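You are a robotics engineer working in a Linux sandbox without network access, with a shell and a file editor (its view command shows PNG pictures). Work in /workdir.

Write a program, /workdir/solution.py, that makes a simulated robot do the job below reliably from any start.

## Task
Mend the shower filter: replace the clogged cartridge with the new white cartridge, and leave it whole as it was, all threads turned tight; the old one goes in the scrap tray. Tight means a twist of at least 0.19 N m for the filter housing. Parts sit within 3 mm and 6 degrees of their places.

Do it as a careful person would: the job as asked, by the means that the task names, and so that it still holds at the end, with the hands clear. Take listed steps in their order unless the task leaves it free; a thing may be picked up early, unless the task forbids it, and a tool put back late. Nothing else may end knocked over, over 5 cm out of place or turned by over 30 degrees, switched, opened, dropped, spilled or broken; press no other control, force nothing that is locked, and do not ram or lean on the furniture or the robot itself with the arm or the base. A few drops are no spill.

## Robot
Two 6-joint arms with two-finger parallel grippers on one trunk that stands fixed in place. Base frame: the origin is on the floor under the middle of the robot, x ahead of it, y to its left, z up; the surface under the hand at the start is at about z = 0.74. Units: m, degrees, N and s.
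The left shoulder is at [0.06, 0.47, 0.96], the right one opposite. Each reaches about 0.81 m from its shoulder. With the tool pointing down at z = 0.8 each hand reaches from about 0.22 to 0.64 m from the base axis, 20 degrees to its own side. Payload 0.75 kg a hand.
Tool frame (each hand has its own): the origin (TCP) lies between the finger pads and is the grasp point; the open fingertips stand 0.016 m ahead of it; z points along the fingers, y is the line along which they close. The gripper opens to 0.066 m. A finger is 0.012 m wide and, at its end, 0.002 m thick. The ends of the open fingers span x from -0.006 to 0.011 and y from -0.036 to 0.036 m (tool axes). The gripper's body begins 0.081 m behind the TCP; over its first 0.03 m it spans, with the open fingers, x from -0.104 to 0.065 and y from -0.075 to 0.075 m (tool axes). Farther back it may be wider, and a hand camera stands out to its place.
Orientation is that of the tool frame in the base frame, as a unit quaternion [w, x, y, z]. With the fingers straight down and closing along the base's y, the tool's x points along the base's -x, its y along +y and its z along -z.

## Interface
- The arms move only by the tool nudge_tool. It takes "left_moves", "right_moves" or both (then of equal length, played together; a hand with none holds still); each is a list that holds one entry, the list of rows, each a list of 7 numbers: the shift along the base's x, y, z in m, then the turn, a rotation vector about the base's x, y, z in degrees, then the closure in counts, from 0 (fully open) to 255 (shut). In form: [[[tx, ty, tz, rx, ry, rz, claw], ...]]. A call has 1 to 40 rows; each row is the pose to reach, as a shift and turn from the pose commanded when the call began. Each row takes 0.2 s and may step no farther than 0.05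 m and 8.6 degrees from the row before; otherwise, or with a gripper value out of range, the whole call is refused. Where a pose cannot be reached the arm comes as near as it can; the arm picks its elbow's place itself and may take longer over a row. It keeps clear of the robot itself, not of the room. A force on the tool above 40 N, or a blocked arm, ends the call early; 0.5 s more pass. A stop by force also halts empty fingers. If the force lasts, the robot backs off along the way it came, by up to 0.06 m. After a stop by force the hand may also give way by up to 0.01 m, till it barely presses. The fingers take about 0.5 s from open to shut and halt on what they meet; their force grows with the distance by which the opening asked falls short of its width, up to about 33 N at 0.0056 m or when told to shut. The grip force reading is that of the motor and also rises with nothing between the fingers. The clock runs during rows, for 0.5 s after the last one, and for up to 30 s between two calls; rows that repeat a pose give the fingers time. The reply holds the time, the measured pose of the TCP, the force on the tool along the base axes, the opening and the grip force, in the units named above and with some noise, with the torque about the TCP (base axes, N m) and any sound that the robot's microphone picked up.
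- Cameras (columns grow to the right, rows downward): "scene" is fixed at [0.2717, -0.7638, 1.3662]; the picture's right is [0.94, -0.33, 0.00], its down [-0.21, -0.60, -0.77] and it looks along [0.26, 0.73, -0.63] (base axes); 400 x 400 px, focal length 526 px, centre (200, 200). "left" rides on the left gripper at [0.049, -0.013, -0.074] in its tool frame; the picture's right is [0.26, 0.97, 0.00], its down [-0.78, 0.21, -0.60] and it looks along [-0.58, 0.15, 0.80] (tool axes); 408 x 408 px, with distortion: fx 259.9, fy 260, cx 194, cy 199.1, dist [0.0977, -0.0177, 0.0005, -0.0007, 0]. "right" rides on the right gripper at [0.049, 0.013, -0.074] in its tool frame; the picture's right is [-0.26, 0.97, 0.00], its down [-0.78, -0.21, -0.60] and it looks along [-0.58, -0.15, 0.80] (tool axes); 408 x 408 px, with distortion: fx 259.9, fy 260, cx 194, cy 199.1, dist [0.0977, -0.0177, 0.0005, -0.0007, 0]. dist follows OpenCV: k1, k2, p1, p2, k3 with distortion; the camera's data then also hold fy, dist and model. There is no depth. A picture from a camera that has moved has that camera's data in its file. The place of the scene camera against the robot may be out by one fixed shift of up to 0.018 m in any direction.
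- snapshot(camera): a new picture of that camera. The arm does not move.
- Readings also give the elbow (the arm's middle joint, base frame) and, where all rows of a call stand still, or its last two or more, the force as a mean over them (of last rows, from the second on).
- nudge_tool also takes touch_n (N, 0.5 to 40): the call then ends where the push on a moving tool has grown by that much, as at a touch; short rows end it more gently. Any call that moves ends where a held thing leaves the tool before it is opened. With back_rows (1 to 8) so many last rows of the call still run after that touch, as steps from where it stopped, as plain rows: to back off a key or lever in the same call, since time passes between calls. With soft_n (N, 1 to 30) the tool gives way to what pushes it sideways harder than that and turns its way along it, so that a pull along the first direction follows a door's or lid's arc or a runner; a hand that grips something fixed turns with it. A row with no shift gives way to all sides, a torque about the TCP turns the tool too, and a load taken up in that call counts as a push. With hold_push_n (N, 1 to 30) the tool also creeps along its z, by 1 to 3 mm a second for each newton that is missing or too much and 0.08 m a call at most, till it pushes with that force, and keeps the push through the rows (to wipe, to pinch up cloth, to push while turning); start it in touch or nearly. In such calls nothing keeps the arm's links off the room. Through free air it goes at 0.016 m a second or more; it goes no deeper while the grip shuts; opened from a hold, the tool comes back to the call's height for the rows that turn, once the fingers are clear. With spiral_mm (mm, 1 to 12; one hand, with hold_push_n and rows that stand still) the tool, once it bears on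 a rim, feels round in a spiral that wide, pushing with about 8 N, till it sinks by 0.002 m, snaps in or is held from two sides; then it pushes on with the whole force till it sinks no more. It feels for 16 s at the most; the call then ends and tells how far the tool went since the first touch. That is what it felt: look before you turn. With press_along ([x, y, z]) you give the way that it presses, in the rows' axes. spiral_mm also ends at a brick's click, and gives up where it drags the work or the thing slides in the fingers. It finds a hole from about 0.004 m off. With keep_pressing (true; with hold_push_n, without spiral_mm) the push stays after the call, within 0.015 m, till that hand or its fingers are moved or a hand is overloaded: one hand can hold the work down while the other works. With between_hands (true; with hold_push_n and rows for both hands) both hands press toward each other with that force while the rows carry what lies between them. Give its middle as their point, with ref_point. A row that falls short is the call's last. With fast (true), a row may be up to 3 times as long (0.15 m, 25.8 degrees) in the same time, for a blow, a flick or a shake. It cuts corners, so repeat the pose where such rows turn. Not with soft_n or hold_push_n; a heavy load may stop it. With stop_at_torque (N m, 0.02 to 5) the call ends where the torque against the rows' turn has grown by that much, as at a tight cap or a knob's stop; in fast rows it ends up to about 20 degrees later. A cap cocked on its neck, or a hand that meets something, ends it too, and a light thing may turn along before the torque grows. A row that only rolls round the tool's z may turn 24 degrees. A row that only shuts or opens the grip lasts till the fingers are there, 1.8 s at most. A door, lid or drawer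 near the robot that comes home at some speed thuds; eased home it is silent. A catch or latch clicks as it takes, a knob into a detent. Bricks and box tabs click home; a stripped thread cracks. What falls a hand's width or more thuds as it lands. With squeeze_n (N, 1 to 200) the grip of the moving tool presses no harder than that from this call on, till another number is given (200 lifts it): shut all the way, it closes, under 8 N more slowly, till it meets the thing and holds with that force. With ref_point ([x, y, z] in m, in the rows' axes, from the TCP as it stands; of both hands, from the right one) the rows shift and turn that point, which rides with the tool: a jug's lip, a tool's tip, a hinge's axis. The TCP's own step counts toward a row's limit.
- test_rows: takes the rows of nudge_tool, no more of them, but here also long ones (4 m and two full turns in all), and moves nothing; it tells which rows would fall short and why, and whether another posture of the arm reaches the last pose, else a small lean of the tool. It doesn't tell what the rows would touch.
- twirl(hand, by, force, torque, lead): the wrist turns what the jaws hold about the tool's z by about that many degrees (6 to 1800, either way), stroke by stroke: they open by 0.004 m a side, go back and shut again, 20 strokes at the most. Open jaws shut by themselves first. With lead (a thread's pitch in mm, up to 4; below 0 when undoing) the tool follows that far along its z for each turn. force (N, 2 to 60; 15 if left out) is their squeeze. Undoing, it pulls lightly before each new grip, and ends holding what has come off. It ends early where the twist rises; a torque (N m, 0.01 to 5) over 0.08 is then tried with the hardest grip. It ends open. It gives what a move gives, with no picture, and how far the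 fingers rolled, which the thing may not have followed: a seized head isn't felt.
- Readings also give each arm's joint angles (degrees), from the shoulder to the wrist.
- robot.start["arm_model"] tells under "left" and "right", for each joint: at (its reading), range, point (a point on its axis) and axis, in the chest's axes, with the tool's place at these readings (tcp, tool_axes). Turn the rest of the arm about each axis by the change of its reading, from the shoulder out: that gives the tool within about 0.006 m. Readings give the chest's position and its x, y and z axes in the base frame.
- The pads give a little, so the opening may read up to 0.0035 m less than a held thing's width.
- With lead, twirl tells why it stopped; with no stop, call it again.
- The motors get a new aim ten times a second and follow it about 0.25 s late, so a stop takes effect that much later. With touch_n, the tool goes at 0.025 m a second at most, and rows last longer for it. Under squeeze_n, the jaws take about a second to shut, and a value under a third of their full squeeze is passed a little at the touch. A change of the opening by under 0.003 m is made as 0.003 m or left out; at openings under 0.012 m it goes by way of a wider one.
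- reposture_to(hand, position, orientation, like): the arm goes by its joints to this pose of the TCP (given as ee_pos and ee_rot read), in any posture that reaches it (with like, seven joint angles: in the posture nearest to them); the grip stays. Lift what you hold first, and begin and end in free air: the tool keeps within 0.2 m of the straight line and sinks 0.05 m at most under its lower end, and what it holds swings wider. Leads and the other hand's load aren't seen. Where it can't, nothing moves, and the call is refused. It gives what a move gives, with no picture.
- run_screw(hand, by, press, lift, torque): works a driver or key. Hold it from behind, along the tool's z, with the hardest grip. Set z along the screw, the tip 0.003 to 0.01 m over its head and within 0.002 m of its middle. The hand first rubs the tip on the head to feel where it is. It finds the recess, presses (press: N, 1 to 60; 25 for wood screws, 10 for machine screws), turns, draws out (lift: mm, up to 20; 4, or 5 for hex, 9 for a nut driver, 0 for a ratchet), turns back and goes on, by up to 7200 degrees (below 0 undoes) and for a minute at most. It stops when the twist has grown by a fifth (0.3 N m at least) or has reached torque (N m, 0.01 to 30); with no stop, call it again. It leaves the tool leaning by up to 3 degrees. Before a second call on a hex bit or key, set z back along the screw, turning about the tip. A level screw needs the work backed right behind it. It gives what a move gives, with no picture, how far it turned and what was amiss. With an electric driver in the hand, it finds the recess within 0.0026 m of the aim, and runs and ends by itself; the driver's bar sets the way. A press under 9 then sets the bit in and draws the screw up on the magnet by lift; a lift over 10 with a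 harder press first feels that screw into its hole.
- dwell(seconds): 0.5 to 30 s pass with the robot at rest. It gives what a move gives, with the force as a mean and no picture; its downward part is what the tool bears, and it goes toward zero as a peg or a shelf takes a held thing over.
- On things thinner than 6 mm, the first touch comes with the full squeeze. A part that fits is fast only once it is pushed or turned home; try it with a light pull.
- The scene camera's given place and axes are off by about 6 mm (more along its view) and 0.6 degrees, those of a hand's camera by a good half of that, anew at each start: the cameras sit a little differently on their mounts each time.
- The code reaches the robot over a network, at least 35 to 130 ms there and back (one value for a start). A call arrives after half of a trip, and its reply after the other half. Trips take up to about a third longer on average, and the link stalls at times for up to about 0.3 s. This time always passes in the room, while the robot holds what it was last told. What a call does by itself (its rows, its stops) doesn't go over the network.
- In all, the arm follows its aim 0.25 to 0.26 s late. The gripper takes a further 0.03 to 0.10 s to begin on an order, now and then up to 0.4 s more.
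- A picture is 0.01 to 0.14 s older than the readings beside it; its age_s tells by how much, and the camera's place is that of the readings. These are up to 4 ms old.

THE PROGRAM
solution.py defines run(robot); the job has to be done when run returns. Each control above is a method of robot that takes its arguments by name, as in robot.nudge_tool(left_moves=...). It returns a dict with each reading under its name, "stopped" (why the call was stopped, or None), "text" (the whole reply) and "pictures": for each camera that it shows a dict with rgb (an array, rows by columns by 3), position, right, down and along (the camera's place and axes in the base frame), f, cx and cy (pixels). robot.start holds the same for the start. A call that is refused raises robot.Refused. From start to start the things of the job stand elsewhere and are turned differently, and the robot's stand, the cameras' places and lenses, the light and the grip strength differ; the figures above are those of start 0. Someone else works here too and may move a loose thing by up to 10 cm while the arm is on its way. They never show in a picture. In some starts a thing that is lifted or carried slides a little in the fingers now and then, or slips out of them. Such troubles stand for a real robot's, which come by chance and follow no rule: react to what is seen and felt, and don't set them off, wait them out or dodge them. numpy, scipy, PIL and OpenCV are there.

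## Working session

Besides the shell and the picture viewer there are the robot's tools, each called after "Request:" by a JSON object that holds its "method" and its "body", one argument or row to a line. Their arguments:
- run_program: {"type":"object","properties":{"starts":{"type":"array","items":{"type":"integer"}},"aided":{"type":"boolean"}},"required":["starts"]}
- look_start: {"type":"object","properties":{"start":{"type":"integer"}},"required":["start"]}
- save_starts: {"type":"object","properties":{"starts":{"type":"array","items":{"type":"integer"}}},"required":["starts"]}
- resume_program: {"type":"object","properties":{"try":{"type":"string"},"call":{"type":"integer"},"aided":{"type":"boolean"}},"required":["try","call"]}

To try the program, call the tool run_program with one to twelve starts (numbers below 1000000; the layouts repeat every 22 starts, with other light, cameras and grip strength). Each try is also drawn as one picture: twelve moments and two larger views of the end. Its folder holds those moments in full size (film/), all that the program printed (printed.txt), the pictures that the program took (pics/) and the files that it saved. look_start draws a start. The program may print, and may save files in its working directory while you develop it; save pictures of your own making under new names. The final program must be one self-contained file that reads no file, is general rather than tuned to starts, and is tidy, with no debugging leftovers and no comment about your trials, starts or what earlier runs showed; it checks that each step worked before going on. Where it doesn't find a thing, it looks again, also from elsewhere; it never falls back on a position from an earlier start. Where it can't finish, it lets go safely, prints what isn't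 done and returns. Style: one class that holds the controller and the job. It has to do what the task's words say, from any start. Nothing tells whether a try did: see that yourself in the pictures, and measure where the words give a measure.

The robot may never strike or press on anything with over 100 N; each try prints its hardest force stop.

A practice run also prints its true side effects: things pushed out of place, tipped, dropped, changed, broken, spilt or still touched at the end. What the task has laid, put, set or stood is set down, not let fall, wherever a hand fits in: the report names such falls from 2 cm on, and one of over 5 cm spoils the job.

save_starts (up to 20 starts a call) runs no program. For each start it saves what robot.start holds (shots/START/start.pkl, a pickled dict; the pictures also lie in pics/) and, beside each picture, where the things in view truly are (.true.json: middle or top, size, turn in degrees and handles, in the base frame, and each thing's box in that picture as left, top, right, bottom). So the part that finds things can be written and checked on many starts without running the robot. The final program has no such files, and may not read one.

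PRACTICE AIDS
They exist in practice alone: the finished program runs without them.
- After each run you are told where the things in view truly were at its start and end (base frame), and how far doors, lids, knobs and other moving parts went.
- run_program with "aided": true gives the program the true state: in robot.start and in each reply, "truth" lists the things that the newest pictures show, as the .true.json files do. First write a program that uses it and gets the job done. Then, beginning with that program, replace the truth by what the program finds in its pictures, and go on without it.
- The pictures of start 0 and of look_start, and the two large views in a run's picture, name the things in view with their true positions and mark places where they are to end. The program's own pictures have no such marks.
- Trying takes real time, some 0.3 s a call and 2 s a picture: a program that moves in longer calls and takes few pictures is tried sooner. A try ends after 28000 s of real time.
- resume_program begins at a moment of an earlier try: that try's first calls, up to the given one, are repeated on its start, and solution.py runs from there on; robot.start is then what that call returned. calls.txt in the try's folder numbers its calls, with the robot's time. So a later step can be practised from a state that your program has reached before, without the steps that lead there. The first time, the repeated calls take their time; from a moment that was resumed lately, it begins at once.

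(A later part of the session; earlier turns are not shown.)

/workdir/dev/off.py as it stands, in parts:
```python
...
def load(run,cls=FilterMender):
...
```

```bash
cd /workdir/dev && cat p_job.py
```

```text
    # Keeping track

    def seat(self, name):
        """Where a part's top is when it sits on the filter."""
        below = len([other for other in self.mounted if other != name])
        height = CLOSED_HEIGHT if name == "housing" else SEAT_HEIGHT + (below + 1) * CARTRIDGE.height
        return self.tops["rod"] + UP * (height - SHAPES["rod"].height)

    def note(self, name, top):
        """Records where a part's top is; what is on the filter goes with it."""
        together = ["rod", *self.mounted]
        if name in together:
            for other in set(together) & set(self.tops):
                self.tops[other] = at_height(top, self.tops[other][2])
        self.tops[name] = top

    def lookouts(self, hand, place):
        """Ever wider sets of views: from round a place, then of the whole table."""
        bearing, views = self.bearing(hand, place), []
        for roll in (-100, -35, 35, 100):
            behind = turn(UP * (bearing + roll) * DEG) @ [-0.05, 0, 0]
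            self.travel(hand, at_height(place + behind, self.table + 0.24), bearing + roll)
            views.append(self.look(hand))
        yield views
        for shift in SWEEP_SHIFTS:
            yield self.sweep(hand, shift)

    def search(self, hand, name):
        """Finds a part that is not where it was, on the filter or on the table."""
        for views in self.lookouts(hand, self.tops[name]):
            if name == "rod":
                head = self.spot_head(views, self.tops[name], 0.15)
                if head is not None:
                    return self.note(name, at_height(head[0], self.tops[name][2]))
                continue
            seated = self.spot(name, views, self.seat(name), 0.15)
            loose = self.spot(name, views, at_height(self.tops[name], self.table + SHAPES[name].height), 0.35)
            if seated is not None or loose is not None:
                self.mounted = [other for other in self.mounted if other != name] + [name] * (seated is not None)
                return self.note(name, loose if seated is None else seated)
        raise RuntimeError(f"the {name} part can't be found")

    def sight(self, hand, name, views, leeway):
        """Measures a part; if it is farther than leeway from where it was, that is a setback."""
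        known = self.tops[name]
        seen = self.spot(name, views, known, 0.006 if name == "rod" else 0.1)
        if seen is None:
            self.search(hand, name)
            raise InterruptedError(f"the {name} part was not where it had been")
        self.note(name, at_height(seen, known[2]) if name == "rod" else seen)
        if apart(seen, known) > leeway:
            raise InterruptedError(f"the {name} part has moved by {apart(seen, known):.3f} m")
        return self.tops[name]

    def viewpoint(self, name):
        """The place from which the hand looks down on a part."""
        top = self.tops[name]
        rod = self.tops["rod"]
        return at_height(top, max(top[2] + 0.05, rod[2] + 0.036 if apart(top, rod) < 0.03 else 0))

    def gauge(self, name, side):
        """Measures a top on the filter from three sides; the wrist ends rolled to one side (1 or -1)."""
        views = []
        for roll in (-side * ROLL, 0, side * ROLL):
            self.travel("right", self.viewpoint(name), self.bearing("right", self.tops[name]) + roll)
            views.append(self.look("right"))
        return self.sight("right", name, views, 0.02)

    def sight_head(self, place):
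        """The head's middle and heading, seen from a place over it with its ports beside the fingers."""
        rod = self.tops["rod"]
        bearing = self.bearing("right", rod)
        for change in (0, 30, -30, 60, -60, 90):
            self.travel("right", place, bearing + wrap(self.heading + 90 + change - bearing, 180))
            head = self.spot_head([self.look("right")], rod, 0.012)
            if head is not None and apart(head[0], rod) < 0.006:
                return head
        raise InterruptedError("the filter is not where it was measured")

    def offset_in_hand(self, hand):
        """Where the held part's top is from the TCP; a part that has slid in the fingers is a setback."""
        view = self.look(hand)
        tcp = self.pose(hand)[0]
        due = tcp + UP * SHAPES[self.held].depth
        top = self.spot(self.held, [view], due, 0.01)
        if top is None or np.linalg.norm(top - due) > 0.007:
            raise InterruptedError(f"the {self.held} part has slid in the fingers")
        return top - tcp

    # Handling

    def travel(self, hand, goal, yaw, pitch=0):
        """Rises over all that stands on the way, crosses, and comes down to the goal."""
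        start = self.aim[hand][:3]
        path = np.linspace(start, goal, 20)
        hanging = SHAPES[self.held].height - SHAPES[self.held].depth if self.held else 0.016
        clear = max([0.0] + [top[2] + hanging + 0.02 for name, top in self.tops.items()
                             if name != self.held and apart(path, top).min() < 0.14])
        if start[2] < clear - 0.002:
            high = at_height(start, clear)
            self.move(hand, high, lean=self.lean_for(hand, high, self.aim[hand][3], -self.aim[hand][5]), speed=0.05)
        high = at_height(goal, max(goal[2], clear))
        self.move(hand, high, yaw, self.lean_for(hand, high, yaw, pitch))
        if goal[2] < clear - 0.002:
            self.move(hand, goal, lean=self.lean_for(hand, goal, yaw, pitch), speed=0.08)

    def retire(self, hand):
        self.travel(hand, np.array(REST[hand]), 0)

    def holding(self, hand, name):
        return abs(self.reading[hand + "_grip_width"] - SHAPES[name].width) < 0.004

    def take(self, hand, name, yaw, pitch=0):
        """Grips a part from above."""
        self.travel(hand, self.viewpoint(name), yaw, pitch)
        top = self.sight(hand, name, [self.look(hand)], 0.02)
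        self.move(hand, at_height(top, self.aim[hand][2]))
        self.move(hand, top + 0.025 * UP, speed=0.08)
        top = self.sight(hand, name, [self.look(hand)], 0.004)
        self.move(hand, top + 0.025 * UP)
        self.settle(hand, 0.001, 0.004)
        if self.lower(hand, top[2] - SHAPES[name].depth, 0.027):
            raise InterruptedError(f"the fingers did not get round the {name} part")
        self.settle(hand)
        self.grip(hand, SHUT)
        if not self.holding(hand, name):
            raise InterruptedError(f"the {name} part is not in the grip")
        self.held, self.pitch = name, pitch
        self.relax(hand)

    def release(self, hand):
        """Lets go without strain and rises straight up, clear of the part."""
        depth = SHAPES[self.held].depth if self.held else SHAPES["housing"].depth
        self.reaim(hand)
        self.relax(hand)
        self.grip(hand, OPEN)
        self.held = None
        self.move(hand, self.aim[hand][:3] + UP * (depth + 0.04), speed=0.06)

    def lift(self, hand):
        """Lifts the held part off the table, or off the rod."""
        name = self.held
        base = self.tops["rod"][2] if name in self.mounted else self.table
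        height = base + SHAPES[name].height - SHAPES[name].depth + 0.02
        self.move(hand, at_height(self.aim[hand], height), speed=0.03)
        self.mounted = [other for other in self.mounted if other != name]

    def touch_down(self, hand, top):
        """Lowers the held part until it stands, and lets go."""
        name = self.held
        self.settle(hand, 0.002, 0.004)
        height = top[2] - SHAPES[name].depth
        if not self.lower(hand, height - 0.03) or abs(self.pose(hand)[0][2] - height) > 0.018:
            raise InterruptedError(f"the {name} part did not come to stand")
        self.note(name, at_height(self.pose(hand)[0], top[2]))
        self.release(hand)

    def set_down(self, hand, top):
        """Stands the held part at a place and sees that it is there."""
        name = self.held
        yaw = self.stance(hand, name, top, self.pitch, self.aim[hand][3])
        if yaw is None:
            raise InterruptedError(f"the {hand} hand can't bring the {name} part there")
        self.travel(hand, top + UP * (0.015 - SHAPES[name].depth), yaw, self.pitch)
        self.touch_down(hand, top)
        self.sight(hand, name, [self.look(hand)], 0.02)

    def pick_up(self, hand, name, *goals):
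        """Takes a part in a way in which the hand also gets it to the goals."""
        pitch = self.least_pitch(hand, name, self.tops[name], *goals)
        if pitch is None:
            raise RuntimeError(f"the {hand} hand can't reach the {name} part")
        self.take(hand, name, self.stance(hand, name, self.tops[name], pitch), pitch)
        self.lift(hand)

    def thread_on(self, name):
        """Takes a part from the table and slides it down over the rod."""
        if self.least_pitch("right", name, self.tops[name]):
            self.pick_up("right", name)
            self.set_down("right", self.parking(name, "right", self.pitch))
        rod = self.gauge("rod", 1)
        self.pick_up("right", name)
        self.sight_head(rod + UP * (SHAPES[name].height - SHAPES[name].depth + 0.02))
        offset = self.offset_in_hand("right")
        self.move("right", rod + UP * (SHAPES[name].height + 0.005) - offset, speed=0.05)
        self.settle("right")
        seat = self.seat(name) + UP * (THREAD_TRAVEL if name == "housing" else 0.0)
        self.lower("right", seat[2] - offset[2] - 0.02)
        short = self.pose("right")[0][2] + offset[2] - seat[2]
        if abs(short) > 0.005:
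            raise InterruptedError(f"the {name} part stopped {short:.3f} m from its seat")
        self.mounted.append(name)
        self.tops[name] = seat
        self.release("right")
        self.travel("right", self.viewpoint(name), self.aim["right"][3])
        self.sight("right", name, [self.look("right")], 0.01)

    def screw(self, way, step):
        """One stroke of the held housing, undoing (1) or tightening (-1); returns the last torque against it."""
        end = self.bearing("right", self.aim["right"]) + way * ROLL
        self.press("right", PRESS)
        torques = [0.0]
        while way * (end - self.aim["right"][3]) > 1 and (way > 0 or torques[-1] < TIGHT):
            angle = min(4.0 if way < 0 and torques[-1] > 0.14 else step, abs(end - self.aim["right"][3]))
            self.move("right", yaw=self.aim["right"][3] + way * angle, free=False)
            torques.append(-way * self.twisting("right"))
            self.push += np.clip(PRESS - self.reading["right_contact_force"][2], -6, 6) / 3
            self.push = min(self.push, PRESS + 12)
            if way < 0 and len(torques) > 8 and TIGHT_ENOUGH < max(torques[-4:]) < max(torques[-8:-4]) + 0.03:
                return max(torques[-4:])
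        return torques[-1]

    def shift_filter(self, goal, twist=0.0):
        """Lifts the closed filter a little and stands it at a place, turned by some degrees."""
        top = self.tops["housing"]
        goal = at_height(goal, top[2])
        pitch = self.least_pitch("right", "filter", top, goal)
        if pitch is None:
            raise RuntimeError("the right hand can't reach the filter")
        farther = max(top, goal, key=lambda place: apart(place, self.shoulder["right"]))
        yaw = self.stance("right", "filter", farther, pitch)
        self.take("right", "housing", yaw - twist / 2, pitch)
        self.move("right", self.aim["right"][:3] + 0.022 * UP, speed=0.03)
        self.move("right", at_height(goal, self.aim["right"][2]), yaw + twist / 2, speed=0.06)
        self.touch_down("right", goal)
        self.sight("right", "housing", [self.look("right")], 0.02)

    def recover(self):
        """After a setback: sets down what is still held, and frees the hands."""
        for hand in HANDS:
            name = self.held
            if self.claw[hand] == SHUT and name and self.holding(hand, name):
                if name in self.mounted:
                    self.lower(hand, self.seat(name)[2] - SHAPES[name].depth - 0.01)
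                    self.release(hand)
                else:
                    self.set_down(hand, self.parking(name, hand, self.pitch))
            elif self.claw[hand] == SHUT or self.aim[hand][2] < self.table + 0.14:
                self.release(hand)

    # The job

    def calibrated_views(self, hand):
        """Sweeps the table with a hand until its calibration succeeds; gives the views and the tracked points."""
        views = []
        for shift in SWEEP_SHIFTS:
            views += self.sweep(hand, shift)
            points = self.calibrate(hand, views)
            if points is not None:
                self.reaim(hand)
                pixels = np.concatenate([view["soft"][::4, ::4].reshape(-1, 3) for view in views])
                bright = pixels.mean(axis=1) > 0.6 * np.percentile(pixels.mean(axis=1), 90)
                self.table_colour[hand] = np.median(pixels[bright], axis=0)
                return views, points
        raise RuntimeError(f"the {hand} arm can't be calibrated")

    def find_tray(self, views=None):
        self.tray = self.spot_tray(views) if views else None
        for shift in SWEEP_SHIFTS:
            if self.tray is None:
                self.tray = self.spot_tray(self.sweep("left", shift))
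        if self.tray is None:
            raise RuntimeError("the scrap tray can't be found")

    def survey(self):
        for hand in HANDS:
            self.home(hand)
        views, _ = self.calibrated_views("left")
        self.find_tray(views)
        self.retire("left")
        views, points = self.calibrated_views("right")
        self.note_leaflet(points)
        for shift in (*SWEEP_SHIFTS, None):
            housing = self.spot("housing", views, at_height(WORK_AREA, TABLE + CLOSED_HEIGHT), 0.35)
            white = self.spot("white", views, at_height(WORK_AREA, TABLE + CARTRIDGE.height), 0.35)
            head = None if housing is None else self.spot_head(views, housing, 0.004, 0.03)
            if head is not None and white is not None:
                break
            if shift is None:
                raise RuntimeError("the filter or the new cartridge can't be found")
            views = self.sweep("right", shift)
        self.table = (housing[2] - CLOSED_HEIGHT + white[2] - CARTRIDGE.height) / 2
        self.tops = {"housing": housing, "white": white, "rod": housing + UP * (SHAPES["rod"].height - CLOSED_HEIGHT)}
        self.heading = head[1]
        self.map_table(views)

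    def draw_near(self):
        """Brings the filter to where the upright hand can lift the housing off."""
        if self.least_pitch("right", "housing", self.tops["housing"]) != 0:
            goal = self.workplace()
            if goal is None:
                raise RuntimeError("there is no room to work on the filter")
            origin = self.tops["housing"]
            self.shift_filter(goal)
            self.origin = origin if self.origin is None else self.origin

    def open_filter(self):
        for _ in range(9):
            if "housing" not in self.mounted:
                return
            self.draw_near()
            top = self.gauge("housing", -1)
            if self.closed is None:
                self.closed = top[2]
                self.tops["rod"][2] = top[2] + SHAPES["rod"].height - CLOSED_HEIGHT
                self.origin = top if self.origin is None else self.origin
            self.take("right", "housing", self.bearing("right", top) - ROLL)
            self.screw(1, 35.0)
            if top[2] - self.closed < THREAD_TRAVEL - 0.001:
                self.release("right")
                continue
            self.reaim("right")
            self.relax("right")
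            self.lift("right")
            self.set_down("right", self.parking("housing"))
        raise RuntimeError("the housing does not come loose")

    def uncover(self):
        """Tells by its colour which cartridge is uppermost on the rod."""
        for _ in range(2):
            self.travel("right", self.viewpoint("rod"), self.bearing("right", self.tops["rod"]))
            views = [self.look("right")]
            for name in sorted({"green", "black", "clogged"} - set(self.tops)):
                top = self.spot(name, views, self.seat(name) - UP * CARTRIDGE.height, 0.02)
                if top is not None:
                    self.mounted[-1] = name
                    self.order.insert(0, name)
                    return self.note(name, top)
            self.search("right", "rod")
        raise RuntimeError("the next cartridge can't be made out")

    def strip(self):
        """Takes the cartridges off the rod, down to the clogged one."""
        while "clogged" in self.mounted or "clogged" not in self.tops:
            if self.mounted[-1] is None:
                self.uncover()
            name = self.mounted[-1]
            place = self.handover() if name == "clogged" else self.parking(name)
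            if place is None:
                raise RuntimeError("there is no place that both hands reach")
            self.pick_up("right", name, place)
            self.set_down("right", place)

    def scrap(self):
        """The left hand takes the clogged cartridge to the tray."""
        self.retire("right")
        if self.tray is None:
            self.find_tray()
        place, self.tray = self.tray, None
        self.pick_up("left", "clogged", place)
        yaw = self.stance("left", "clogged", place, self.pitch)
        self.travel("left", place - 0.1 * attitude(yaw, (0, -self.pitch))[:, 2], yaw, self.pitch)
        if not self.within_tray(self.look("left"), place):
            raise InterruptedError("the scrap tray has moved")
        self.set_down("left", place)
        if not self.within_tray(self.look("left"), self.tops["clogged"]):
            raise InterruptedError("the clogged cartridge is not in the tray")
        del self.tops["clogged"]
        self.retire("left")

    def refit(self):
        for name in ["white", *self.order[1:], "housing"]:
            if name not in self.mounted:
                self.thread_on(name)

    def tighten(self):
        torque = 0.0
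        for _ in range(9):
            top = self.gauge("housing", 1)
            if torque > TIGHT_ENOUGH:
                if top[2] - self.closed > 0.0015:
                    raise RuntimeError("the housing has jammed before it was home")
                return
            self.take("right", "housing", self.bearing("right", top) + ROLL)
            torque = self.screw(-1, 35.0 if top[2] - self.closed > 0.0025 else 12.0)
            self.release("right")
        raise RuntimeError("the housing does not get tight")

    def put_back(self):
        """Stands the filter as it stood."""
        twist = wrap(self.heading - self.sight_head(self.viewpoint("housing"))[1], 180)
        if abs(twist) > 5:
            self.shift_filter(self.tops["housing"], twist)
        if apart(self.tops["housing"], self.origin) > 0.01:
            self.shift_filter(self.origin)
        self.retire("right")

    def persist(self, step):
        """Carries out a step, anew after each setback."""
        for attempt in range(8):
            try:
                if attempt:
                    self.recover()
                return step()
            except InterruptedError as setback:
                print(f"Setback: {setback}")
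        raise RuntimeError("too many setbacks")

    def mend(self):
        steps = [("looking over the table", self.survey), ("taking the housing off", self.open_filter),
                 ("taking the clogged cartridge out", self.strip), ("scrapping the clogged cartridge", self.scrap),
                 ("putting the filter together", self.refit), ("tightening the housing", self.tighten),
                 ("putting the filter back in its place", self.put_back)]
        try:
            while steps:
                self.persist(steps[0][1])
                steps.pop(0)
            print("The filter is mended.")
        except (RuntimeError, self.robot.Refused) as trouble:
            print(f"Stopped: {trouble}. Not done: {', '.join(name for name, _ in steps)}.")


def run(robot):
    FilterMender(robot).mend()
```

```bash
cd /workdir/dev && cat drive.py harness.py ed.py jl.py nm.py off.py mk.sh ../solution.py
```

```text
import sys; sys.path.insert(0,'/workdir/dev')
import core, traceback, builtins
from core import *
from harness import *
NAMES={'housing':'filter housing','rod':'filter head','white':'white cartridge','black':'black cartridge','green':'green cartridge','clogged':'clogged cartridge'}
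def fmt(x):
    if isinstance(x,np.ndarray) and x.size<=3: return str((x*1000).round(1))
    if isinstance(x,(float,np.floating)): return f'{x:.3f}'
    if isinstance(x,list) and x and isinstance(x[0],dict): return f'<{len(x)}v>'
    if isinstance(x,tuple): return '('+' '.join(fmt(y) for y in x)+')'
    return str(x)[:40]
class Logged(FilterMender):
    depth=0
    def look(s,h):
        v=FilterMender.look(s,h); w={k:x for k,x in v.items() if k!='soft'}
        w.update(truth=dict(s.robot.truth),tag=sys._getframe(1).f_code.co_name+' '+str(s.held or ''),pose=s.pose(h),cal=(s.mount[h].copy(),s.offsets[h].copy()),call=s.robot.n(),width=s.reading[h+'_grip_width'],held=s.held,tops={k:x.copy() for k,x in s.tops.items()},mounted=list(s.mounted))
        s.robot.notes.append(w); return v
    def spot(s,name,views,near,half):
        r=FilterMender.spot(s,name,views,near,half); t=s.robot.truth.get(NAMES[name])
        e='' if r is None or t is None else 'err '+fmt(r-np.r_[t['centre'][:2],t['foot_top_z'][1]])
        s.robot.pr(' '*s.depth+'  spot',name,len(views),fmt(r),np.round(s.score,2),e); return r
    def spot_head(s,views,near,half,*a):
        r=FilterMender.spot_head(s,views,near,half,*a); s.robot.pr(' '*s.depth+'  head',len(views),fmt(r),round(s.score[0],2),fmt(near),s.robot.ts('head')); return r
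    def twisting(s,h):
        r=FilterMender.twisting(s,h); s.robot.pr(' '*s.depth+f"  tw {r:.2f} Tz {s.reading[h+'_ft_torque'][2]} yaw {s.aim[h][3]:.0f} Fz {s.reading[h+'_contact_force'][2]} push {s.push:.0f}",fmt(s.pose(h)[0]-s.aim[h][:3]),s.robot.ts('head','housing')); return r
def traced(n,state=False,ck=False):
    def f(s,*a,**k):
        if ck: s.robot.ck(s,f'{s.robot.n()}')
        c=s.robot.n(); s.robot.pr(' '*s.depth+n,*map(fmt,a)); s.depth+=1
        try: r=getattr(FilterMender,n)(s,*a,**k)
        except BaseException as e:
            s.robot.pr(' '*s.depth+'!!',n,type(e).__name__,e); raise
        finally: s.depth-=1
        if state:
            h=a[0] if a and isinstance(a[0],str) and a[0] in HANDS else 'right'; nm=s.held or (a[1] if len(a)>1 and isinstance(a[1],str) else None)
            p,R=s.pose(h); s.robot.pr(' '*s.depth+' =',fmt(r),'tcp',fmt(p),'err',fmt(p-s.aim[h][:3]),'F',s.reading[h+'_contact_force'],'w',s.reading[h+'_grip_width'],s.reading[h+'_gripper_force'],s.robot.ts(NAMES[nm]) if nm else '')
        return r
    setattr(Logged,n,f)
for n in 'search gauge sight_head release set_down pick_up shift_filter recover uncover draw_near calibrate touch_down within_tray find_tray right_up'.split():
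    if hasattr(FilterMender,n): traced(n)
for n in 'take lift lower screw offset_in_hand'.split(): traced(n,True)
for n in 'survey open_filter strip scrap refit thread_on tighten put_back'.split(): traced(n,False,True)
def finish(spy,m,go):
    def pr(*a): builtins.print(spy.n(),*a); spy.pr('PRINT',*a)
    core.print=pr
    try: go()
    except Exception: builtins.print(traceback.format_exc()[-900:]); spy.pr(traceback.format_exc())
    finally:
        for n,r in spy.log[1:]: r.pop('pictures',None)
        spy.ck(m,'end'); spy.save(); builtins.print('calls',spy.n(),'t',m.reading['t'])
def run(robot):
    spy=Spy(robot); m=Logged(spy); finish(spy,m,m.mend)
import pickle, numpy as np, time, traceback
np.set_printoptions(precision=4,suppress=True,linewidth=200)
class Spy:
    def __init__(s,robot,base=0):
        s._r=robot; s.start=robot.start; s.Refused=robot.Refused; s.log=[('start',robot.start)]; s.truth={}; s._upd(robot.start); s.base=base; s.notes=[]
    def _upd(s,r):
        for t in r.get('truth',[]): s.truth[t['name']]=t
    def __getattr__(s,n):
        def f(**kw):
            r=getattr(s._r,n)(**kw); r['_kw']=kw; s.log.append((n,r)); s._upd(r)
            ex=[l for l in r['text'].split('\n') if not l.startswith(('left_','right_','chest','t:','taken')) and 'joints allow' not in l]
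            if ex: s.pr('   >>',n,ex)
            return r
        return f
    def n(s): return len(s.log)-1+s.base
    def pr(s,*a):
        with open('dbg.txt','a') as f: print(s.n(),*a,file=f)
    def ts(s,*keys):
        o=[]
        for k in keys:
            for n,t in s.truth.items():
                if k in n and 'centre' in t: o.append(f"{k} {(np.array(t['centre'])*1000).round().astype(int)} y{t['yaw']:.0f} t{t['tilt']}")
        return ' | '.join(o)
    def tr(s,*keys): s.pr('    ',s.ts(*keys))
    def ck(s,m,label,**extra):
        pickle.dump((s.n(),{k:v for k,v in m.__dict__.items() if k!='robot' and not callable(v)},s.truth,extra),open(f'ck_{label}.pkl','wb')); s.pr('CHECKPOINT',label)
    def save(s): pickle.dump(s.log,open('log.pkl','wb')); pickle.dump(s.notes,open('notes.pkl','wb'))
def resume(cls,robot,run,label):
    n,state,truth,extra=pickle.load(open(f'/workdir/runs/{run}/ck_{label}.pkl','rb'))
    spy=Spy(robot,n); spy.truth={**truth,**spy.truth}; m=cls.__new__(cls); m.__dict__.update(state); m.robot=spy
    return spy,m,extra
def show(m,h,tag='',*keys):
    from core import rotvec,attitude,DEG
    p,R=m.pose(h); a=m.aim[h]; r=m.reading
    m.robot.pr(tag,h[0],'aim',(a[:3]*1000).round(1),int(a[3]),'err',((p-a[:3])*1000).round(1),(rotvec(R@attitude(a[3],a[4:]).T)/DEG).round(1),'F',r[h+'_contact_force'],'Tz',r[h+'_ft_torque'][2],'w',r[h+'_grip_width'],m.robot.ts(*keys))
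def snap(m,h,tag):
    v=m.look(h); v['truth']=dict(m.robot.truth); v['tag']=tag; v['pose']=m.pose(h); v['cal']=(m.mount[h].copy(),m.offsets[h].copy()); v['call']=m.robot.n(); v['width']=m.reading[h+'_grip_width']
    m.robot.notes.append({k:x for k,x in v.items() if k!='soft'}); return v
def edit(p,*pairs):
    s=open(p).read()
    for a,b in pairs:
        assert s.count(a)==1,(p,s.count(a),a)
        s=s.replace(a,b)
    open(p,'w').write(s)
def between(p,a,b,new):
    s=open(p).read(); i=s.index(a); j=s.index(b,i+1); open(p,'w').write(s[:i]+new+s[j:])
import sys,pickle,numpy as np
run,h,a,b=sys.argv[1],sys.argv[2],int(sys.argv[3]),int(sys.argv[4])
log=pickle.load(open(f'/workdir/runs/{run}/log.pkl','rb')); base=int(sys.argv[5]) if len(sys.argv)>5 else 0
for k in range(a,b+1):
    n,r=log[k-base]
    if h+'_ee_pos' not in r: continue
    rows=r.get('_kw',{}).get(h+'_moves',[[]])[0]
    print(k,n[:5],len(rows),np.round(rows[-1],3) if rows else '',r[h+'_ee_pos'],r[h+'_joint angles'],r[h+'_contact_force'],[l[:150] for l in r['text'].split('\n') if 'reach' in l])
import sys,pickle,cv2,numpy as np
# nm.py run scale ncol [tag substrings or a:b]
N=pickle.load(open(f'/workdir/runs/{sys.argv[1]}/notes.pkl','rb')); k=float(sys.argv[2]); nc=int(sys.argv[3]); sel=sys.argv[4:]
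if sel and ':' in sel[0]: a,b=map(int,sel[0].split(':')); N=[v for v in N if a<=v['call']<=b]; sel=sel[1:]
ims=[]
for v in N:
    if sel and not any(s in v['tag'] for s in sel): continue
    im=cv2.resize(np.ascontiguousarray(v['rgb'][:,:,::-1]),None,fx=k,fy=k,interpolation=cv2.INTER_CUBIC if k>1 else cv2.INTER_AREA); cv2.putText(im,f"{v['call']} {v['tag']}",(4,14),0,.45,(0,255,255),1); ims.append(im)
while len(ims)%nc: ims.append(ims[0]*0)
cv2.imwrite('/workdir/dev/v.png',np.vstack([np.hstack(ims[i:i+nc]) for i in range(0,len(ims),nc)]))
from core import *
import pickle, json, sys, time
from vis import truth, draw, up, circle
class Fake:
    def __init__(s,st): s.start=st
def load(run,cls=FilterMender):
    log=pickle.load(open(f'/workdir/runs/{run}/log.pkl','rb')); m=cls(Fake(log[0][1])); V={'left':[],'right':[],'scene':[]}; th={}
    for k,(n,r) in enumerate(log):
        if 'right_ee_pos' in r: m.reading=r
        for t in r.get('truth',[]): th[t['name']]=t
        if n=='snapshot':
            for c,p in r['pictures'].items():
                v=m.frame(c if c!='scene' else 'right',p); v['truth']=dict(th); v['call']=k; v['reading']=m.reading; V[c].append(v)
    return m,V
SH={'right':np.array([.06,-.47,0]),'left':np.array([.06,.47,0])}
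def loadc(run):
    m,V=load(run); c=pickle.load(open('/workdir/dev/cal.pkl','rb'))[run]; m.mount,m.offsets=c[:2]; m.leaf=c[2] if len(c)>2 else None
    for h in HANDS:
        if not V[h]: continue
        px=np.concatenate([v['soft'][::4,::4].reshape(-1,3) for v in V[h]]); g=px.mean(1); m.table_colour[h]=np.median(px[(g>.6*np.percentile(g,90))],0)
    return m,V
def top(th,name):
    t=th[name]; return np.r_[t['centre'][:2],t['foot_top_z'][1]]
def polar(p,h='right'):
    d=p-SH[h]; return np.array([np.hypot(*d[:2])*1000,np.degrees(np.arctan2(d[1],d[0])),p[2]*1000])
def notes(run):
    N=pickle.load(open(f'/workdir/runs/{run}/notes.pkl','rb'))
    for v in N: v['soft']=cv2.GaussianBlur(v['rgb'].astype(np.float32),(0,0),.7)
    return N
#!/bin/sh
cd /workdir/dev; (cat p_head.py; echo; cat p_see.py p_job.py) > core.py; python -c "import core"
import sys; sys.path.insert(0,'/workdir/dev')
from drive import run
```

```bash
cd /workdir/dev && python -c "
import pickle,numpy as np,glob
log=pickle.load(open('/workdir/runs/020_start26/log.pkl','rb'))
m=log[0][1]['arm_model']
for h in m:
    print(h)
    for k in m[h]: print(k,m[h][k])
for r in sorted(glob.glob('/workdir/runs/020_*')):
    log=pickle.load(open(r+'/log.pkl','rb'))
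    o=[]
    for h in ('left','right'):
        J=np.array([x[1][h+'_joint angles'] for x in log if h+'_joint angles' in x[1]])
        o.append((J.min(0)[[0,1,3,4,5,6]].round().astype(int).tolist(),J.max(0)[[0,1,3,4,5,6]].round().astype(int).tolist(),log[0][1][h+'_joint angles'][0], log[0][1]['arm_model'][h]['range'][0]))
    print(r[-10:],o, log[0][1]['chest position'])
"

```

```text
left
at [55.33, 32.1, 0.0, 58.74, 0.01, 90.21, 54.96]
range [[-175.0, 175.0], [-104.0, 70.0], [0.0, 0.0], [2.0, 178.0], [-175.0, 175.0], [-105.0, 126.0], [-175.0, 175.0]]
point [[0.06, 0.47, -0.0481], [0.06, 0.47, 0.0], [0.06, 0.47, 0.0], [0.1794, 0.2974, 0.2225], [0.2931, 0.1329, 0.2195], [0.35, 0.0507, 0.2181], [0.3489, 0.0522, 0.1133]]
axis [[0.0, 0.0, -1.0], [0.8225, 0.5688, 0.0], [0.0, 0.0, 0.0], [0.8225, 0.5688, 0.0], [-0.5687, 0.8224, 0.0147], [0.8225, 0.5688, -0.0002], [0.0106, -0.015, 0.9998]]
slides [False, False, False, False, False, False, False]
tcp [0.3479, 0.0537, 0.0184]
tool_axes [[-0.9999, 0.0056, 0.0099], [0.0058, 0.9999, 0.0149], [-0.0098, 0.015, -0.9998]]
right
at [16.57, 9.58, 0.0, 81.91, -0.13, 89.41, 16.4]
range [[-175.0, 175.0], [-104.0, 70.0], [0.0, 0.0], [2.0, 178.0], [-175.0, 175.0], [-105.0, 126.0], [-175.0, 175.0]]
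point [[0.06, -0.47, -0.048], [0.06, -0.47, 0.0], [0.06, -0.47, 0.0], [0.1642, -0.439, 0.2859], [0.3558, -0.382, 0.2807], [0.4516, -0.3535, 0.2781], [0.4501, -0.3542, 0.1734]]
axis [[0.0, 0.0, 1.0], [-0.2851, 0.9585, 0.0], [0.0, 0.0, 0.0], [-0.2851, 0.9585, 0.0], [0.9582, 0.285, -0.0261], [-0.2852, 0.9585, -0.0022], [-0.0144, -0.0066, -0.9999]]
slides [False, False, False, False, False, False, False]
tcp [0.4488, -0.3548, 0.0784]
tool_axes [[-0.9999, -0.002, 0.0137], [-0.0021, 1.0, -0.0066], [-0.0136, -0.0066, -0.9999]]
20_start23 [([27, -11, 16, -23, 52, -45], [66, 51, 112, 16, 115, 66], 65.9, [-175.0, 175.0]), ([-14, -14, 42, -24, 35, -141], [69, 48, 128, 13, 115, 140], 36.9, [-175.0, 175.0])] [0.0, -0.0, 0.9601]
20_start24 [([26, -12, 27, -23, 53, -46], [66, 52, 112, 16, 114, 63], 56.4, [-175.0, 175.0]), ([-5, -14, 42, -23, 37, -139], [69, 47, 128, 13, 114, 142], 25.5, [-175.0, 175.0])] [0.0, 0.0001, 0.96]
20_start26 [([-28, -53, 14, -144, -105, -149], [85, 72, 173, 162, 118, 117], 55.3, [-175.0, 175.0]), ([-5, -14, 42, -23, 30, -140], [69, 56, 128, 13, 114, 140], 16.6, [-175.0, 175.0])] [0.0001, -0.0002, 0.9599]
20_start27 [([27, -12, 14, -23, 53, -45], [68, 70, 112, 16, 119, 66], 65.9, [-175.0, 175.0]), ([-5, -13, 42, -23, 30, -138], [69, 48, 128, 13, 115, 152], 9.6, [-175.0, 175.0])] [0.0001, 0.0, 0.96]
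20_start28 [([27, -13, 23, -23, 44, -46], [66, 63, 112, 16, 114, 64], 64.0, [-175.0, 175.0]), ([-5, -14, 42, -23, 30, -151], [69, 40, 129, 13, 114, 140], 10.8, [-175.0, 175.0])] [-0.0, -0.0001, 0.9599]
20_start29 [([26, -11, 25, -23, 51, -46], [66, 61, 112, 17, 114, 65], 58.1, [-175.0, 175.0]), ([-5, -24, 43, -24, 39, -138], [69, 43, 128, 13, 114, 143], 16.5, [-175.0, 175.0])] [0.0001, 0.0, 0.9598]
20_start30 [([27, -9, 15, -89, 5, -68], [176, 70, 140, 175, 126, 175], 65.2, [-175.0, 175.0]), ([-5, -14, 42, -24, 24, -148], [69, 45, 141, 13, 114, 144], 13.2, [-175.0, 175.0])] [0.0001, 0.0002, 0.9599]
20_start31 [([27, -12, 23, -23, 48, -45], [66, 63, 112, 16, 114, 70], 57.4, [-175.0, 175.0]), ([-5, -14, 42, -24, 31, -152], [69, 43, 131, 13, 114, 138], 26.0, [-175.0, 175.0])] [-0.0001, -0.0002, 0.96]
20_start32 [([-47, -74, 13, -152, -105, -176], [88, 70, 160, 175, 126, 176], 55.5, [-175.0, 175.0]), ([-5, -13, 42, -24, 45, -139], [69, 47, 127, 13, 114, 141], 24.9, [-175.0, 175.0])] [0.0, 0.0003, 0.9599]
20_start33 [([23, -12, 24, -23, 45, -45], [66, 58, 112, 16, 114, 62], 52.8, [-175.0, 175.0]), ([-5, -14, 42, -23, 36, -153], [69, 54, 128, 13, 114, 141], 50.5, [-175.0, 175.0])] [-0.0001, 0.0, 0.9602]
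20_start34 [([27, -11, 14, -23, 51, -46], [66, 68, 112, 16, 122, 61], 52.7, [-175.0, 175.0]), ([-5, -14, 42, -24, 32, -140], [69, 59, 127, 13, 114, 141], 18.8, [-175.0, 175.0])] [0.0001, 0.0001, 0.96]
20_start35 [([27, -9, 13, -23, 36, -105], [71, 63, 112, 19, 114, 106], 57.5, [-175.0, 175.0]), ([-5, -14, 42, -24, 39, -139], [69, 44, 128, 13, 114, 142], 21.7, [-175.0, 175.0])] [0.0001, -0.0001, 0.9598]
```

```bash
cd /workdir/dev && python jl.py 020_start26 left 0 32 | cut -c1-260; grep -n ">>" ../runs/020_start26/dbg.txt | head -20 | cut -c1-300
```

```text
0 start 0  [0.3479, 0.0534, 0.9784] [55.3, 32.1, 0.0, 58.7, 0.0, 90.2, 55.0] [0.1, 0.2, -0.2] []
1 repos 0  [0.3307, 0.3283, 1.0238] [27.6, -8.7, 0.0, 106.7, 0.1, 83.5, 27.5] [4.7, -3.6, 1.7] []
2 repos 0  [0.3299, 0.3289, 1.0236] [27.6, -8.8, 0.0, 106.9, 0.1, 83.4, 27.5] [6.3, -3.7, 1.7] []
3 nudge 2 [-0.    -0.    -0.    -0.    -0.    -0.006  0.   ] [0.3298, 0.329, 1.0236] [27.6, -8.8, 0.0, 107.0, 0.1, 83.4, 27.5] [4.7, -2.1, 2.5] []
4 nudge 7 [ 7.1000e-02 -2.9000e-02  5.0000e-03  3.1590e+00  1.0783e+01 -3.0218e+01
  0.0000e+00] [0.3983, 0.3025, 1.0296] [26.7, 11.7, 0.0, 81.4, -0.7, 98.8, -3.2] [-7.6, 3.2, -2.8] []
5 nudge 1 [ 0.    -0.001  0.003 -0.332 -0.363  0.142  0.   ] [0.3993, 0.3016, 1.0308] [26.8, 11.9, 0.0, 80.9, -0.7, 99.0, -3.3] [-5.2, 2.7, -2.9] []
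7 nudge 9 [  0.044  -0.102  -0.062 -24.862 -11.026 -38.792   0.   ] [0.4404, 0.1996, 0.9693] [29.1, 18.7, 0.0, 83.6, 15.7, 73.0, -45.3] [-6.3, 4.1, -1.6] []
8 nudge 1 [-0.002  0.001  0.004 -0.159 -0.117  0.14   0.   ] [0.4401, 0.1996, 0.9692] [29.0, 18.7, 0.0, 83.5, 15.7, 73.2, -45.3] [-3.9, 1.8, -2.6] []
10 nudge 8 [-1.3300e-01 -3.9000e-02 -1.9000e-02  4.7580e+00 -1.7828e+01  3.7633e+01
  0.0000e+00] [0.3096, 0.1594, 0.9606] [60.1, 0.7, 0.0, 112.1, -22.6, 53.1, 36.4] [0.8, -0.5, 2.3] []
11 nudge 1 [ 0.002 -0.001  0.007 -0.993 -0.686  0.148  0.   ] [0.3098, 0.1603, 0.9602] [60.1, 0.8, 0.0, 112.1, -22.8, 53.3, 36.9] [-1.3, 2.3, -0.9] []
13 nudge 9 [ 3.1000e-02 -1.8000e-02  8.6000e-02  6.9460e+00  4.3512e+01  2.5426e+01
  0.0000e+00] [0.3416, 0.1403, 1.0472] [44.5, 27.4, 0.0, 55.6, 11.9, 113.4, 38.0] [-7.1, 7.7, -4.5] []
14 nudge 1 [-0.003  0.     0.004 -0.496 -0.192 -0.332  0.   ] [0.341, 0.139, 1.0472] [44.5, 27.6, 0.0, 55.5, 12.3, 113.4, 38.0] [7.3, -6.6, 3.6] []
16 nudge 9 [ 8.0000e-02 -5.9000e-02 -2.3000e-02 -1.6251e+01 -3.5592e+01 -2.8403e+01
  0.0000e+00] [0.4197, 0.0791, 1.0158] [48.3, 23.0, 0.0, 68.3, -2.6, 71.5, 8.9] [7.7, -9.2, 2.7] []
17 nudge 1 [ 0.001 -0.001 -0.     0.014 -0.202 -0.063  0.   ] [0.4198, 0.0793, 1.0159] [48.3, 22.9, 0.0, 68.3, -2.6, 71.5, 8.8] [3.6, -3.5, -1.0] []
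19 nudge 6 [-0.06  -0.063 -0.065  5.092 20.362 -6.879  0.   ] [0.3601, 0.02, 0.961] [52.6, 38.7, 0.0, 51.1, 10.0, 88.6, 7.7] [-6.9, 10.0, -1.7] []
20 nudge 1 [ 0.001  0.002  0.004 -0.028 -0.248 -0.095  0.   ] [0.3596, 0.0205, 0.9628] [52.6, 38.8, 0.0, 50.7, 10.0, 89.2, 7.7] [-7.1, 8.6, -2.8] []
22 nudge 9 [-5.0000e-02 -2.4000e-02  6.1000e-02  1.2119e+01 -1.2991e+01  4.6208e+01
  0.0000e+00] [0.3128, -0.0068, 1.0221] [65.7, 50.9, 0.0, 16.5, -11.0, 114.8, 61.6] [1.8, -3.8, 1.2] []
23 nudge 1 [ 0.     0.001 -0.005  0.932  0.33   0.184  0.   ] [0.312, -0.0038, 1.0206] [65.7, 50.8, 0.0, 16.9, -11.2, 115.4, 61.8] [-2.2, 5.1, -1.8] []
25 nudge 7 [ 0.0000e+00 -1.4000e-02 -4.7000e-02 -1.7994e+01 -1.1318e+01 -2.7113e+01
  0.0000e+00] [0.3103, -0.0183, 0.9629] [65.8, 25.5, 0.0, 75.5, -9.6, 58.5, 44.5] [4.9, -10.5, 0.5] []
26 nudge 1 [-1.300e-02  2.000e-02  1.000e-03 -1.572e+00 -3.210e-01 -6.750e-01
  0.000e+00] [0.2998, 0.0018, 0.9668] [65.8, 19.7, 0.0, 84.4, -9.6, 53.5, 44.9] [4.4, -8.3, -0.1] []
28 nudge 15 [ 0.135  0.268  0.183 15.443 18.925 10.631  0.   ] [0.4383, 0.2667, 1.1518] [27.4, 21.3, 0.0, 42.3, 2.1, 117.5, 14.5] [0.1, 0.3, -4.7] []
29 nudge 0  [0.4381, 0.2667, 1.1522] [27.4, 21.3, 0.0, 42.2, 2.1, 117.5, 14.5] [2.7, -2.0, -0.6] []
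30 nudge 0  [0.4381, 0.2669, 1.1528] [27.4, 21.2, 0.0, 42.2, 2.1, 117.5, 14.5] [3.0, -1.7, -0.1] []
31 nudge 0  [0.4381, 0.2669, 1.153] [27.4, 21.2, 0.0, 42.2, 2.1, 117.5, 14.5] [2.9, -1.9, 0.1] []
171:372    >> nudge_tool ["left hand out of reach, approached as far as the arm can: row 5 (row 5: the arm can't take that pose from this posture; short by 0.008 m and 0.0 degrees)"]
172:373    >> nudge_tool ["left hand out of reach, approached as far as the arm can: row 2 (row 2: the arm would meet the robot's body; short by 0.034 m and 4.0 degrees)"]
174:375    >> nudge_tool ["left hand out of reach, approached as far as the arm can: row 1 (row 1: the arm would meet the robot's body; short by 0.003 m and 0.0 degrees)"]
175:376    >> nudge_tool ["left hand out of reach, approached as far as the arm can: row 1 (row 1: the arm can't take that pose from this posture; short by 0.04 m and 4.0 degrees)"]
178:380    >> nudge_tool ['left hand out of reach, approached as far as the arm can: row 8 (row 8: joint 2 at its end (1 is at the shoulder); short by 0.004 m and 2.0 degrees)']
179:381    >> nudge_tool ['left hand out of reach, approached as far as the arm can: row 1 (row 1: joint 2 at its end (1 is at the shoulder); short by 0.017 m and 8.0 degrees)']
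180:383    >> nudge_tool ['left hand out of reach, approached as far as the arm can: row 7 (row 7: joint 5 at its end (1 is at the shoulder); short by 0.008 m and 8.0 degrees)']
181:384    >> nudge_tool ['left hand out of reach, approached as far as the arm can: row 1 (row 1: joint 5 at its end (1 is at the shoulder); short by 0.006 m and 7.0 degrees)']
182:385    >> nudge_tool ['left hand out of reach, approached as far as the arm can: row 1 (row 1: joint 5 at its end (1 is at the shoulder); short by 0.006 m and 7.0 degrees)']
183:387    >> nudge_tool ['left hand out of reach, approached as far as the arm can: row 1 (row 1: joint 5 at its end (1 is at the shoulder); short by 0.044 m and 1.0 degrees)']
184:388    >> nudge_tool ['left hand out of reach, approached as far as the arm can: row 10 (row 10: joint 5 at its end (1 is at the shoulder); short by 0.006 m and 4.0 degrees)']
185:391    >> nudge_tool ['left hand out of reach, approached as far as the arm can: row 6 (row 6: joint 5 at its end (1 is at the shoulder); short by 0.011 m and 8.0 degrees)']
188:394    >> nudge_tool ["left hand out of reach, approached as far as the arm can: row 21 (row 21: the arm can't take that pose from this posture; short by 0.002 m and 6.0 degrees)"]
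189:395    >> nudge_tool ["left hand out of reach, approached as far as the arm can: row 1 (row 1: the arm can't take that pose from this posture; short by 0.004 m and 1.0 degrees)"]
190:396    >> nudge_tool ["left hand out of reach, approached as far as the arm can: row 2 (row 2: the arm can't take that pose from this posture; short by 0.024 m and 8.0 degrees)"]
191:398    >> nudge_tool ["left hand out of reach, approached as far as the arm can: row 7 (row 7: the arm would meet the robot's body; short by 0.028 m and 6.0 degrees)"]
192:399    >> nudge_tool ["left hand out of reach, approached as far as the arm can: row 3 (row 3: the arm would meet the robot's body; short by 0.02 m and 4.0 degrees)"]
193:402    >> nudge_tool ["left hand out of reach, approached as far as the arm can: row 4 (row 4: the arm would meet the robot's body; short by 0.018 m and 2.0 degrees)"]
194:404    >> nudge_tool ["left hand out of reach, approached as far as the arm can: row 3 (row 3: the arm would meet the robot's body; short by 0.024 m and 7.0 degrees)"]
195:405    >> nudge_tool ["left hand out of reach, approached as far as the arm can: row 1 (row 1: the arm would meet the robot's body; short by 0.023 m and 8.0 degrees)"]
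```

```bash
cd /workdir/dev && python -c "
import pickle,numpy as np,glob
log=pickle.load(open('/workdir/runs/020_start26/log.pkl','rb'))
for k in (19,22,23,25,26): 
    print(k,[l for l in log[k][1]['text'].split('\n') if not l.startswith(('right_','chest'))]); print(np.round(log[k][1]['_kw']['left_moves'][0],3))
"; sed -n 1,60p ../runs/020_start26/calls.txt | cut -c1-200 | sed -n 18,32p

```

```text
19 ['t: 22.8', 'left_ee_pos: [0.3601, 0.02, 0.961]', 'left_ee_rot: [-0.031, 0.379, 0.921, -0.082]', 'left_contact_force: [-6.9, 10.0, -1.7]', 'left_ft_torque: [-0.07, -0.12, -0.03]', 'left_grip_width: 0.0661', 'left_gripper_force: 0.0', 'left_joint angles: [52.6, 38.7, 0.0, 51.1, 10.0, 88.6, 7.7]', 'left_elbow: [0.2021, 0.2839, 1.157]', "left joints allow a turn about the tool's z of: [180.0, -160.0]"]
[[-6.0000e-03 -9.0000e-03 -1.0000e-02  7.0000e-01  2.3990e+00 -1.0310e+00
   0.0000e+00]
 [-1.5000e-02 -1.8000e-02 -1.9000e-02  1.3490e+00  5.3990e+00 -2.0780e+00
   0.0000e+00]
 [-3.0000e-02 -3.3000e-02 -3.5000e-02  2.5080e+00  1.0381e+01 -3.8190e+00
   0.0000e+00]
 [-4.5000e-02 -4.8000e-02 -5.0000e-02  3.7650e+00  1.5344e+01 -5.5520e+00
   0.0000e+00]
 [-5.5000e-02 -5.8000e-02 -6.0000e-02  4.6000e+00  1.8636e+01 -6.2800e+00
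   0.0000e+00]
 [-6.0000e-02 -6.3000e-02 -6.5000e-02  5.0920e+00  2.0362e+01 -6.8790e+00
   0.0000e+00]]
22 ['t: 26.3', 'left_ee_pos: [0.3128, -0.0068, 1.0221]', 'left_ee_rot: [0.07, -0.003, 0.996, 0.055]', 'left_contact_force: [1.8, -3.8, 1.2]', 'left_ft_torque: [-0.17, -0.02, -0.06]', 'left_grip_width: 0.0661', 'left_gripper_force: 0.0', 'left_joint angles: [65.7, 50.9, 0.0, 16.5, -11.0, 114.8, 61.6]', 'left_elbow: [0.1707, 0.2241, 1.1031]', "left joints allow a turn about the tool's z of: [230.0, -110.0]"]
[[-4.0000e-03 -2.0000e-03  8.0000e-03  1.1700e-01 -1.3410e+00  2.7270e+00
   0.0000e+00]
 [-6.0000e-03 -7.0000e-03  1.8000e-02 -1.2000e-02 -3.2080e+00  6.7160e+00
   0.0000e+00]
 [-1.2000e-02 -1.2000e-02  2.7000e-02  1.5440e+00 -5.1900e+00  1.3308e+01
   0.0000e+00]
 [-1.8000e-02 -1.8000e-02  2.1000e-02  4.5120e+00 -6.6500e+00  1.9829e+01
   0.0000e+00]
 [-2.4000e-02 -2.3000e-02  3.0000e-02  6.4150e+00 -8.6190e+00  2.6396e+01
   0.0000e+00]
 [-3.0000e-02 -2.9000e-02  3.8000e-02  8.5900e+00 -1.0407e+01  3.2929e+01
   0.0000e+00]
 [-3.7000e-02 -3.1000e-02  4.5000e-02  1.1016e+01 -1.1940e+01  3.9427e+01
   0.0000e+00]
 [-4.6000e-02 -2.6000e-02  6.1000e-02  1.1176e+01 -1.2719e+01  4.3904e+01
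   0.0000e+00]
 [-5.0000e-02 -2.4000e-02  6.1000e-02  1.2119e+01 -1.2991e+01  4.6208e+01
   0.0000e+00]]
23 ['t: 27.2', 'left_ee_pos: [0.312, -0.0038, 1.0206]', 'left_ee_rot: [0.068, -0.005, 0.996, 0.064]', 'left_contact_force: [-2.2, 5.1, -1.8]', 'left_ft_torque: [-0.19, -0.04, -0.06]', 'left_grip_width: 0.0661', 'left_gripper_force: 0.0', 'left_joint angles: [65.7, 50.8, 0.0, 16.9, -11.2, 115.4, 61.8]', 'left_elbow: [0.1707, 0.2241, 1.1031]', "left joints allow a turn about the tool's z of: [230.0, -110.0]"]
[[ 0.     0.001 -0.005  0.932  0.33   0.184  0.   ]]
25 ['t: 29.5', 'left_ee_pos: [0.3103, -0.0183, 0.9629]', 'left_ee_rot: [0.165, 0.211, 0.958, -0.102]', 'left_contact_force: [4.9, -10.5, 0.5]', 'left_ft_torque: [0.17, 0.02, 0.0]', 'left_grip_width: 0.0661', 'left_gripper_force: 0.1', 'left_joint angles: [65.8, 25.5, 0.0, 75.5, -9.6, 58.5, 44.5]', 'left_elbow: [0.135, 0.3028, 1.205]', "left joints allow a turn about the tool's z of: [220.0, -130.0]"]
[[ 3.0000e-03 -8.0000e-03 -7.0000e-03 -5.3700e-01 -1.1730e+00 -2.4700e+00
   0.0000e+00]
 [ 6.0000e-03 -1.6000e-02 -7.0000e-03 -2.5160e+00 -3.0010e+00 -5.6200e+00
   0.0000e+00]
 [ 1.0000e-03 -1.1000e-02 -1.9000e-02 -6.1200e+00 -5.2510e+00 -1.0876e+01
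   0.0000e+00]
 [-1.0000e-03 -1.2000e-02 -3.0000e-02 -9.9570e+00 -7.2430e+00 -1.6492e+01
   0.0000e+00]
 [ 1.0000e-03 -1.3000e-02 -3.8000e-02 -1.4024e+01 -9.5240e+00 -2.1674e+01
   0.0000e+00]
 [ 1.0000e-03 -1.4000e-02 -4.4000e-02 -1.6590e+01 -1.0719e+01 -2.5209e+01
   0.0000e+00]
 [ 0.0000e+00 -1.4000e-02 -4.7000e-02 -1.7994e+01 -1.1318e+01 -2.7113e+01
   0.0000e+00]]
26 ['t: 30.3', 'left_ee_pos: [0.2998, 0.0018, 0.9668]', 'left_ee_rot: [0.173, 0.212, 0.955, -0.117]', 'left_contact_force: [4.4, -8.3, -0.1]', 'left_ft_torque: [0.09, 0.07, 0.02]', 'left_grip_width: 0.0661', 'left_gripper_force: 0.1', 'left_joint angles: [65.8, 19.7, 0.0, 84.4, -9.6, 53.5, 44.9]', 'left_elbow: [0.1249, 0.326, 1.2219]', "left joints allow a turn about the tool's z of: [220.0, -130.0]"]
[[-1.300e-02  2.000e-02  1.000e-03 -1.572e+00 -3.210e-01 -6.750e-01
   0.000e+00]]
18 20.9 s snapshot
19 22.8 s nudge_tool
20 23.6 s nudge_tool
21 23.8 s snapshot
22 26.3 s nudge_tool
23 27.2 s nudge_tool
24 27.3 s snapshot
25 29.5 s nudge_tool
26 30.3 s nudge_tool
27 30.4 s snapshot
28 36.1 s nudge_tool
29 37.4 s nudge_tool
30 39.1 s nudge_tool
31 40.0 s nudge_tool
32 40.1 s snapshot
```

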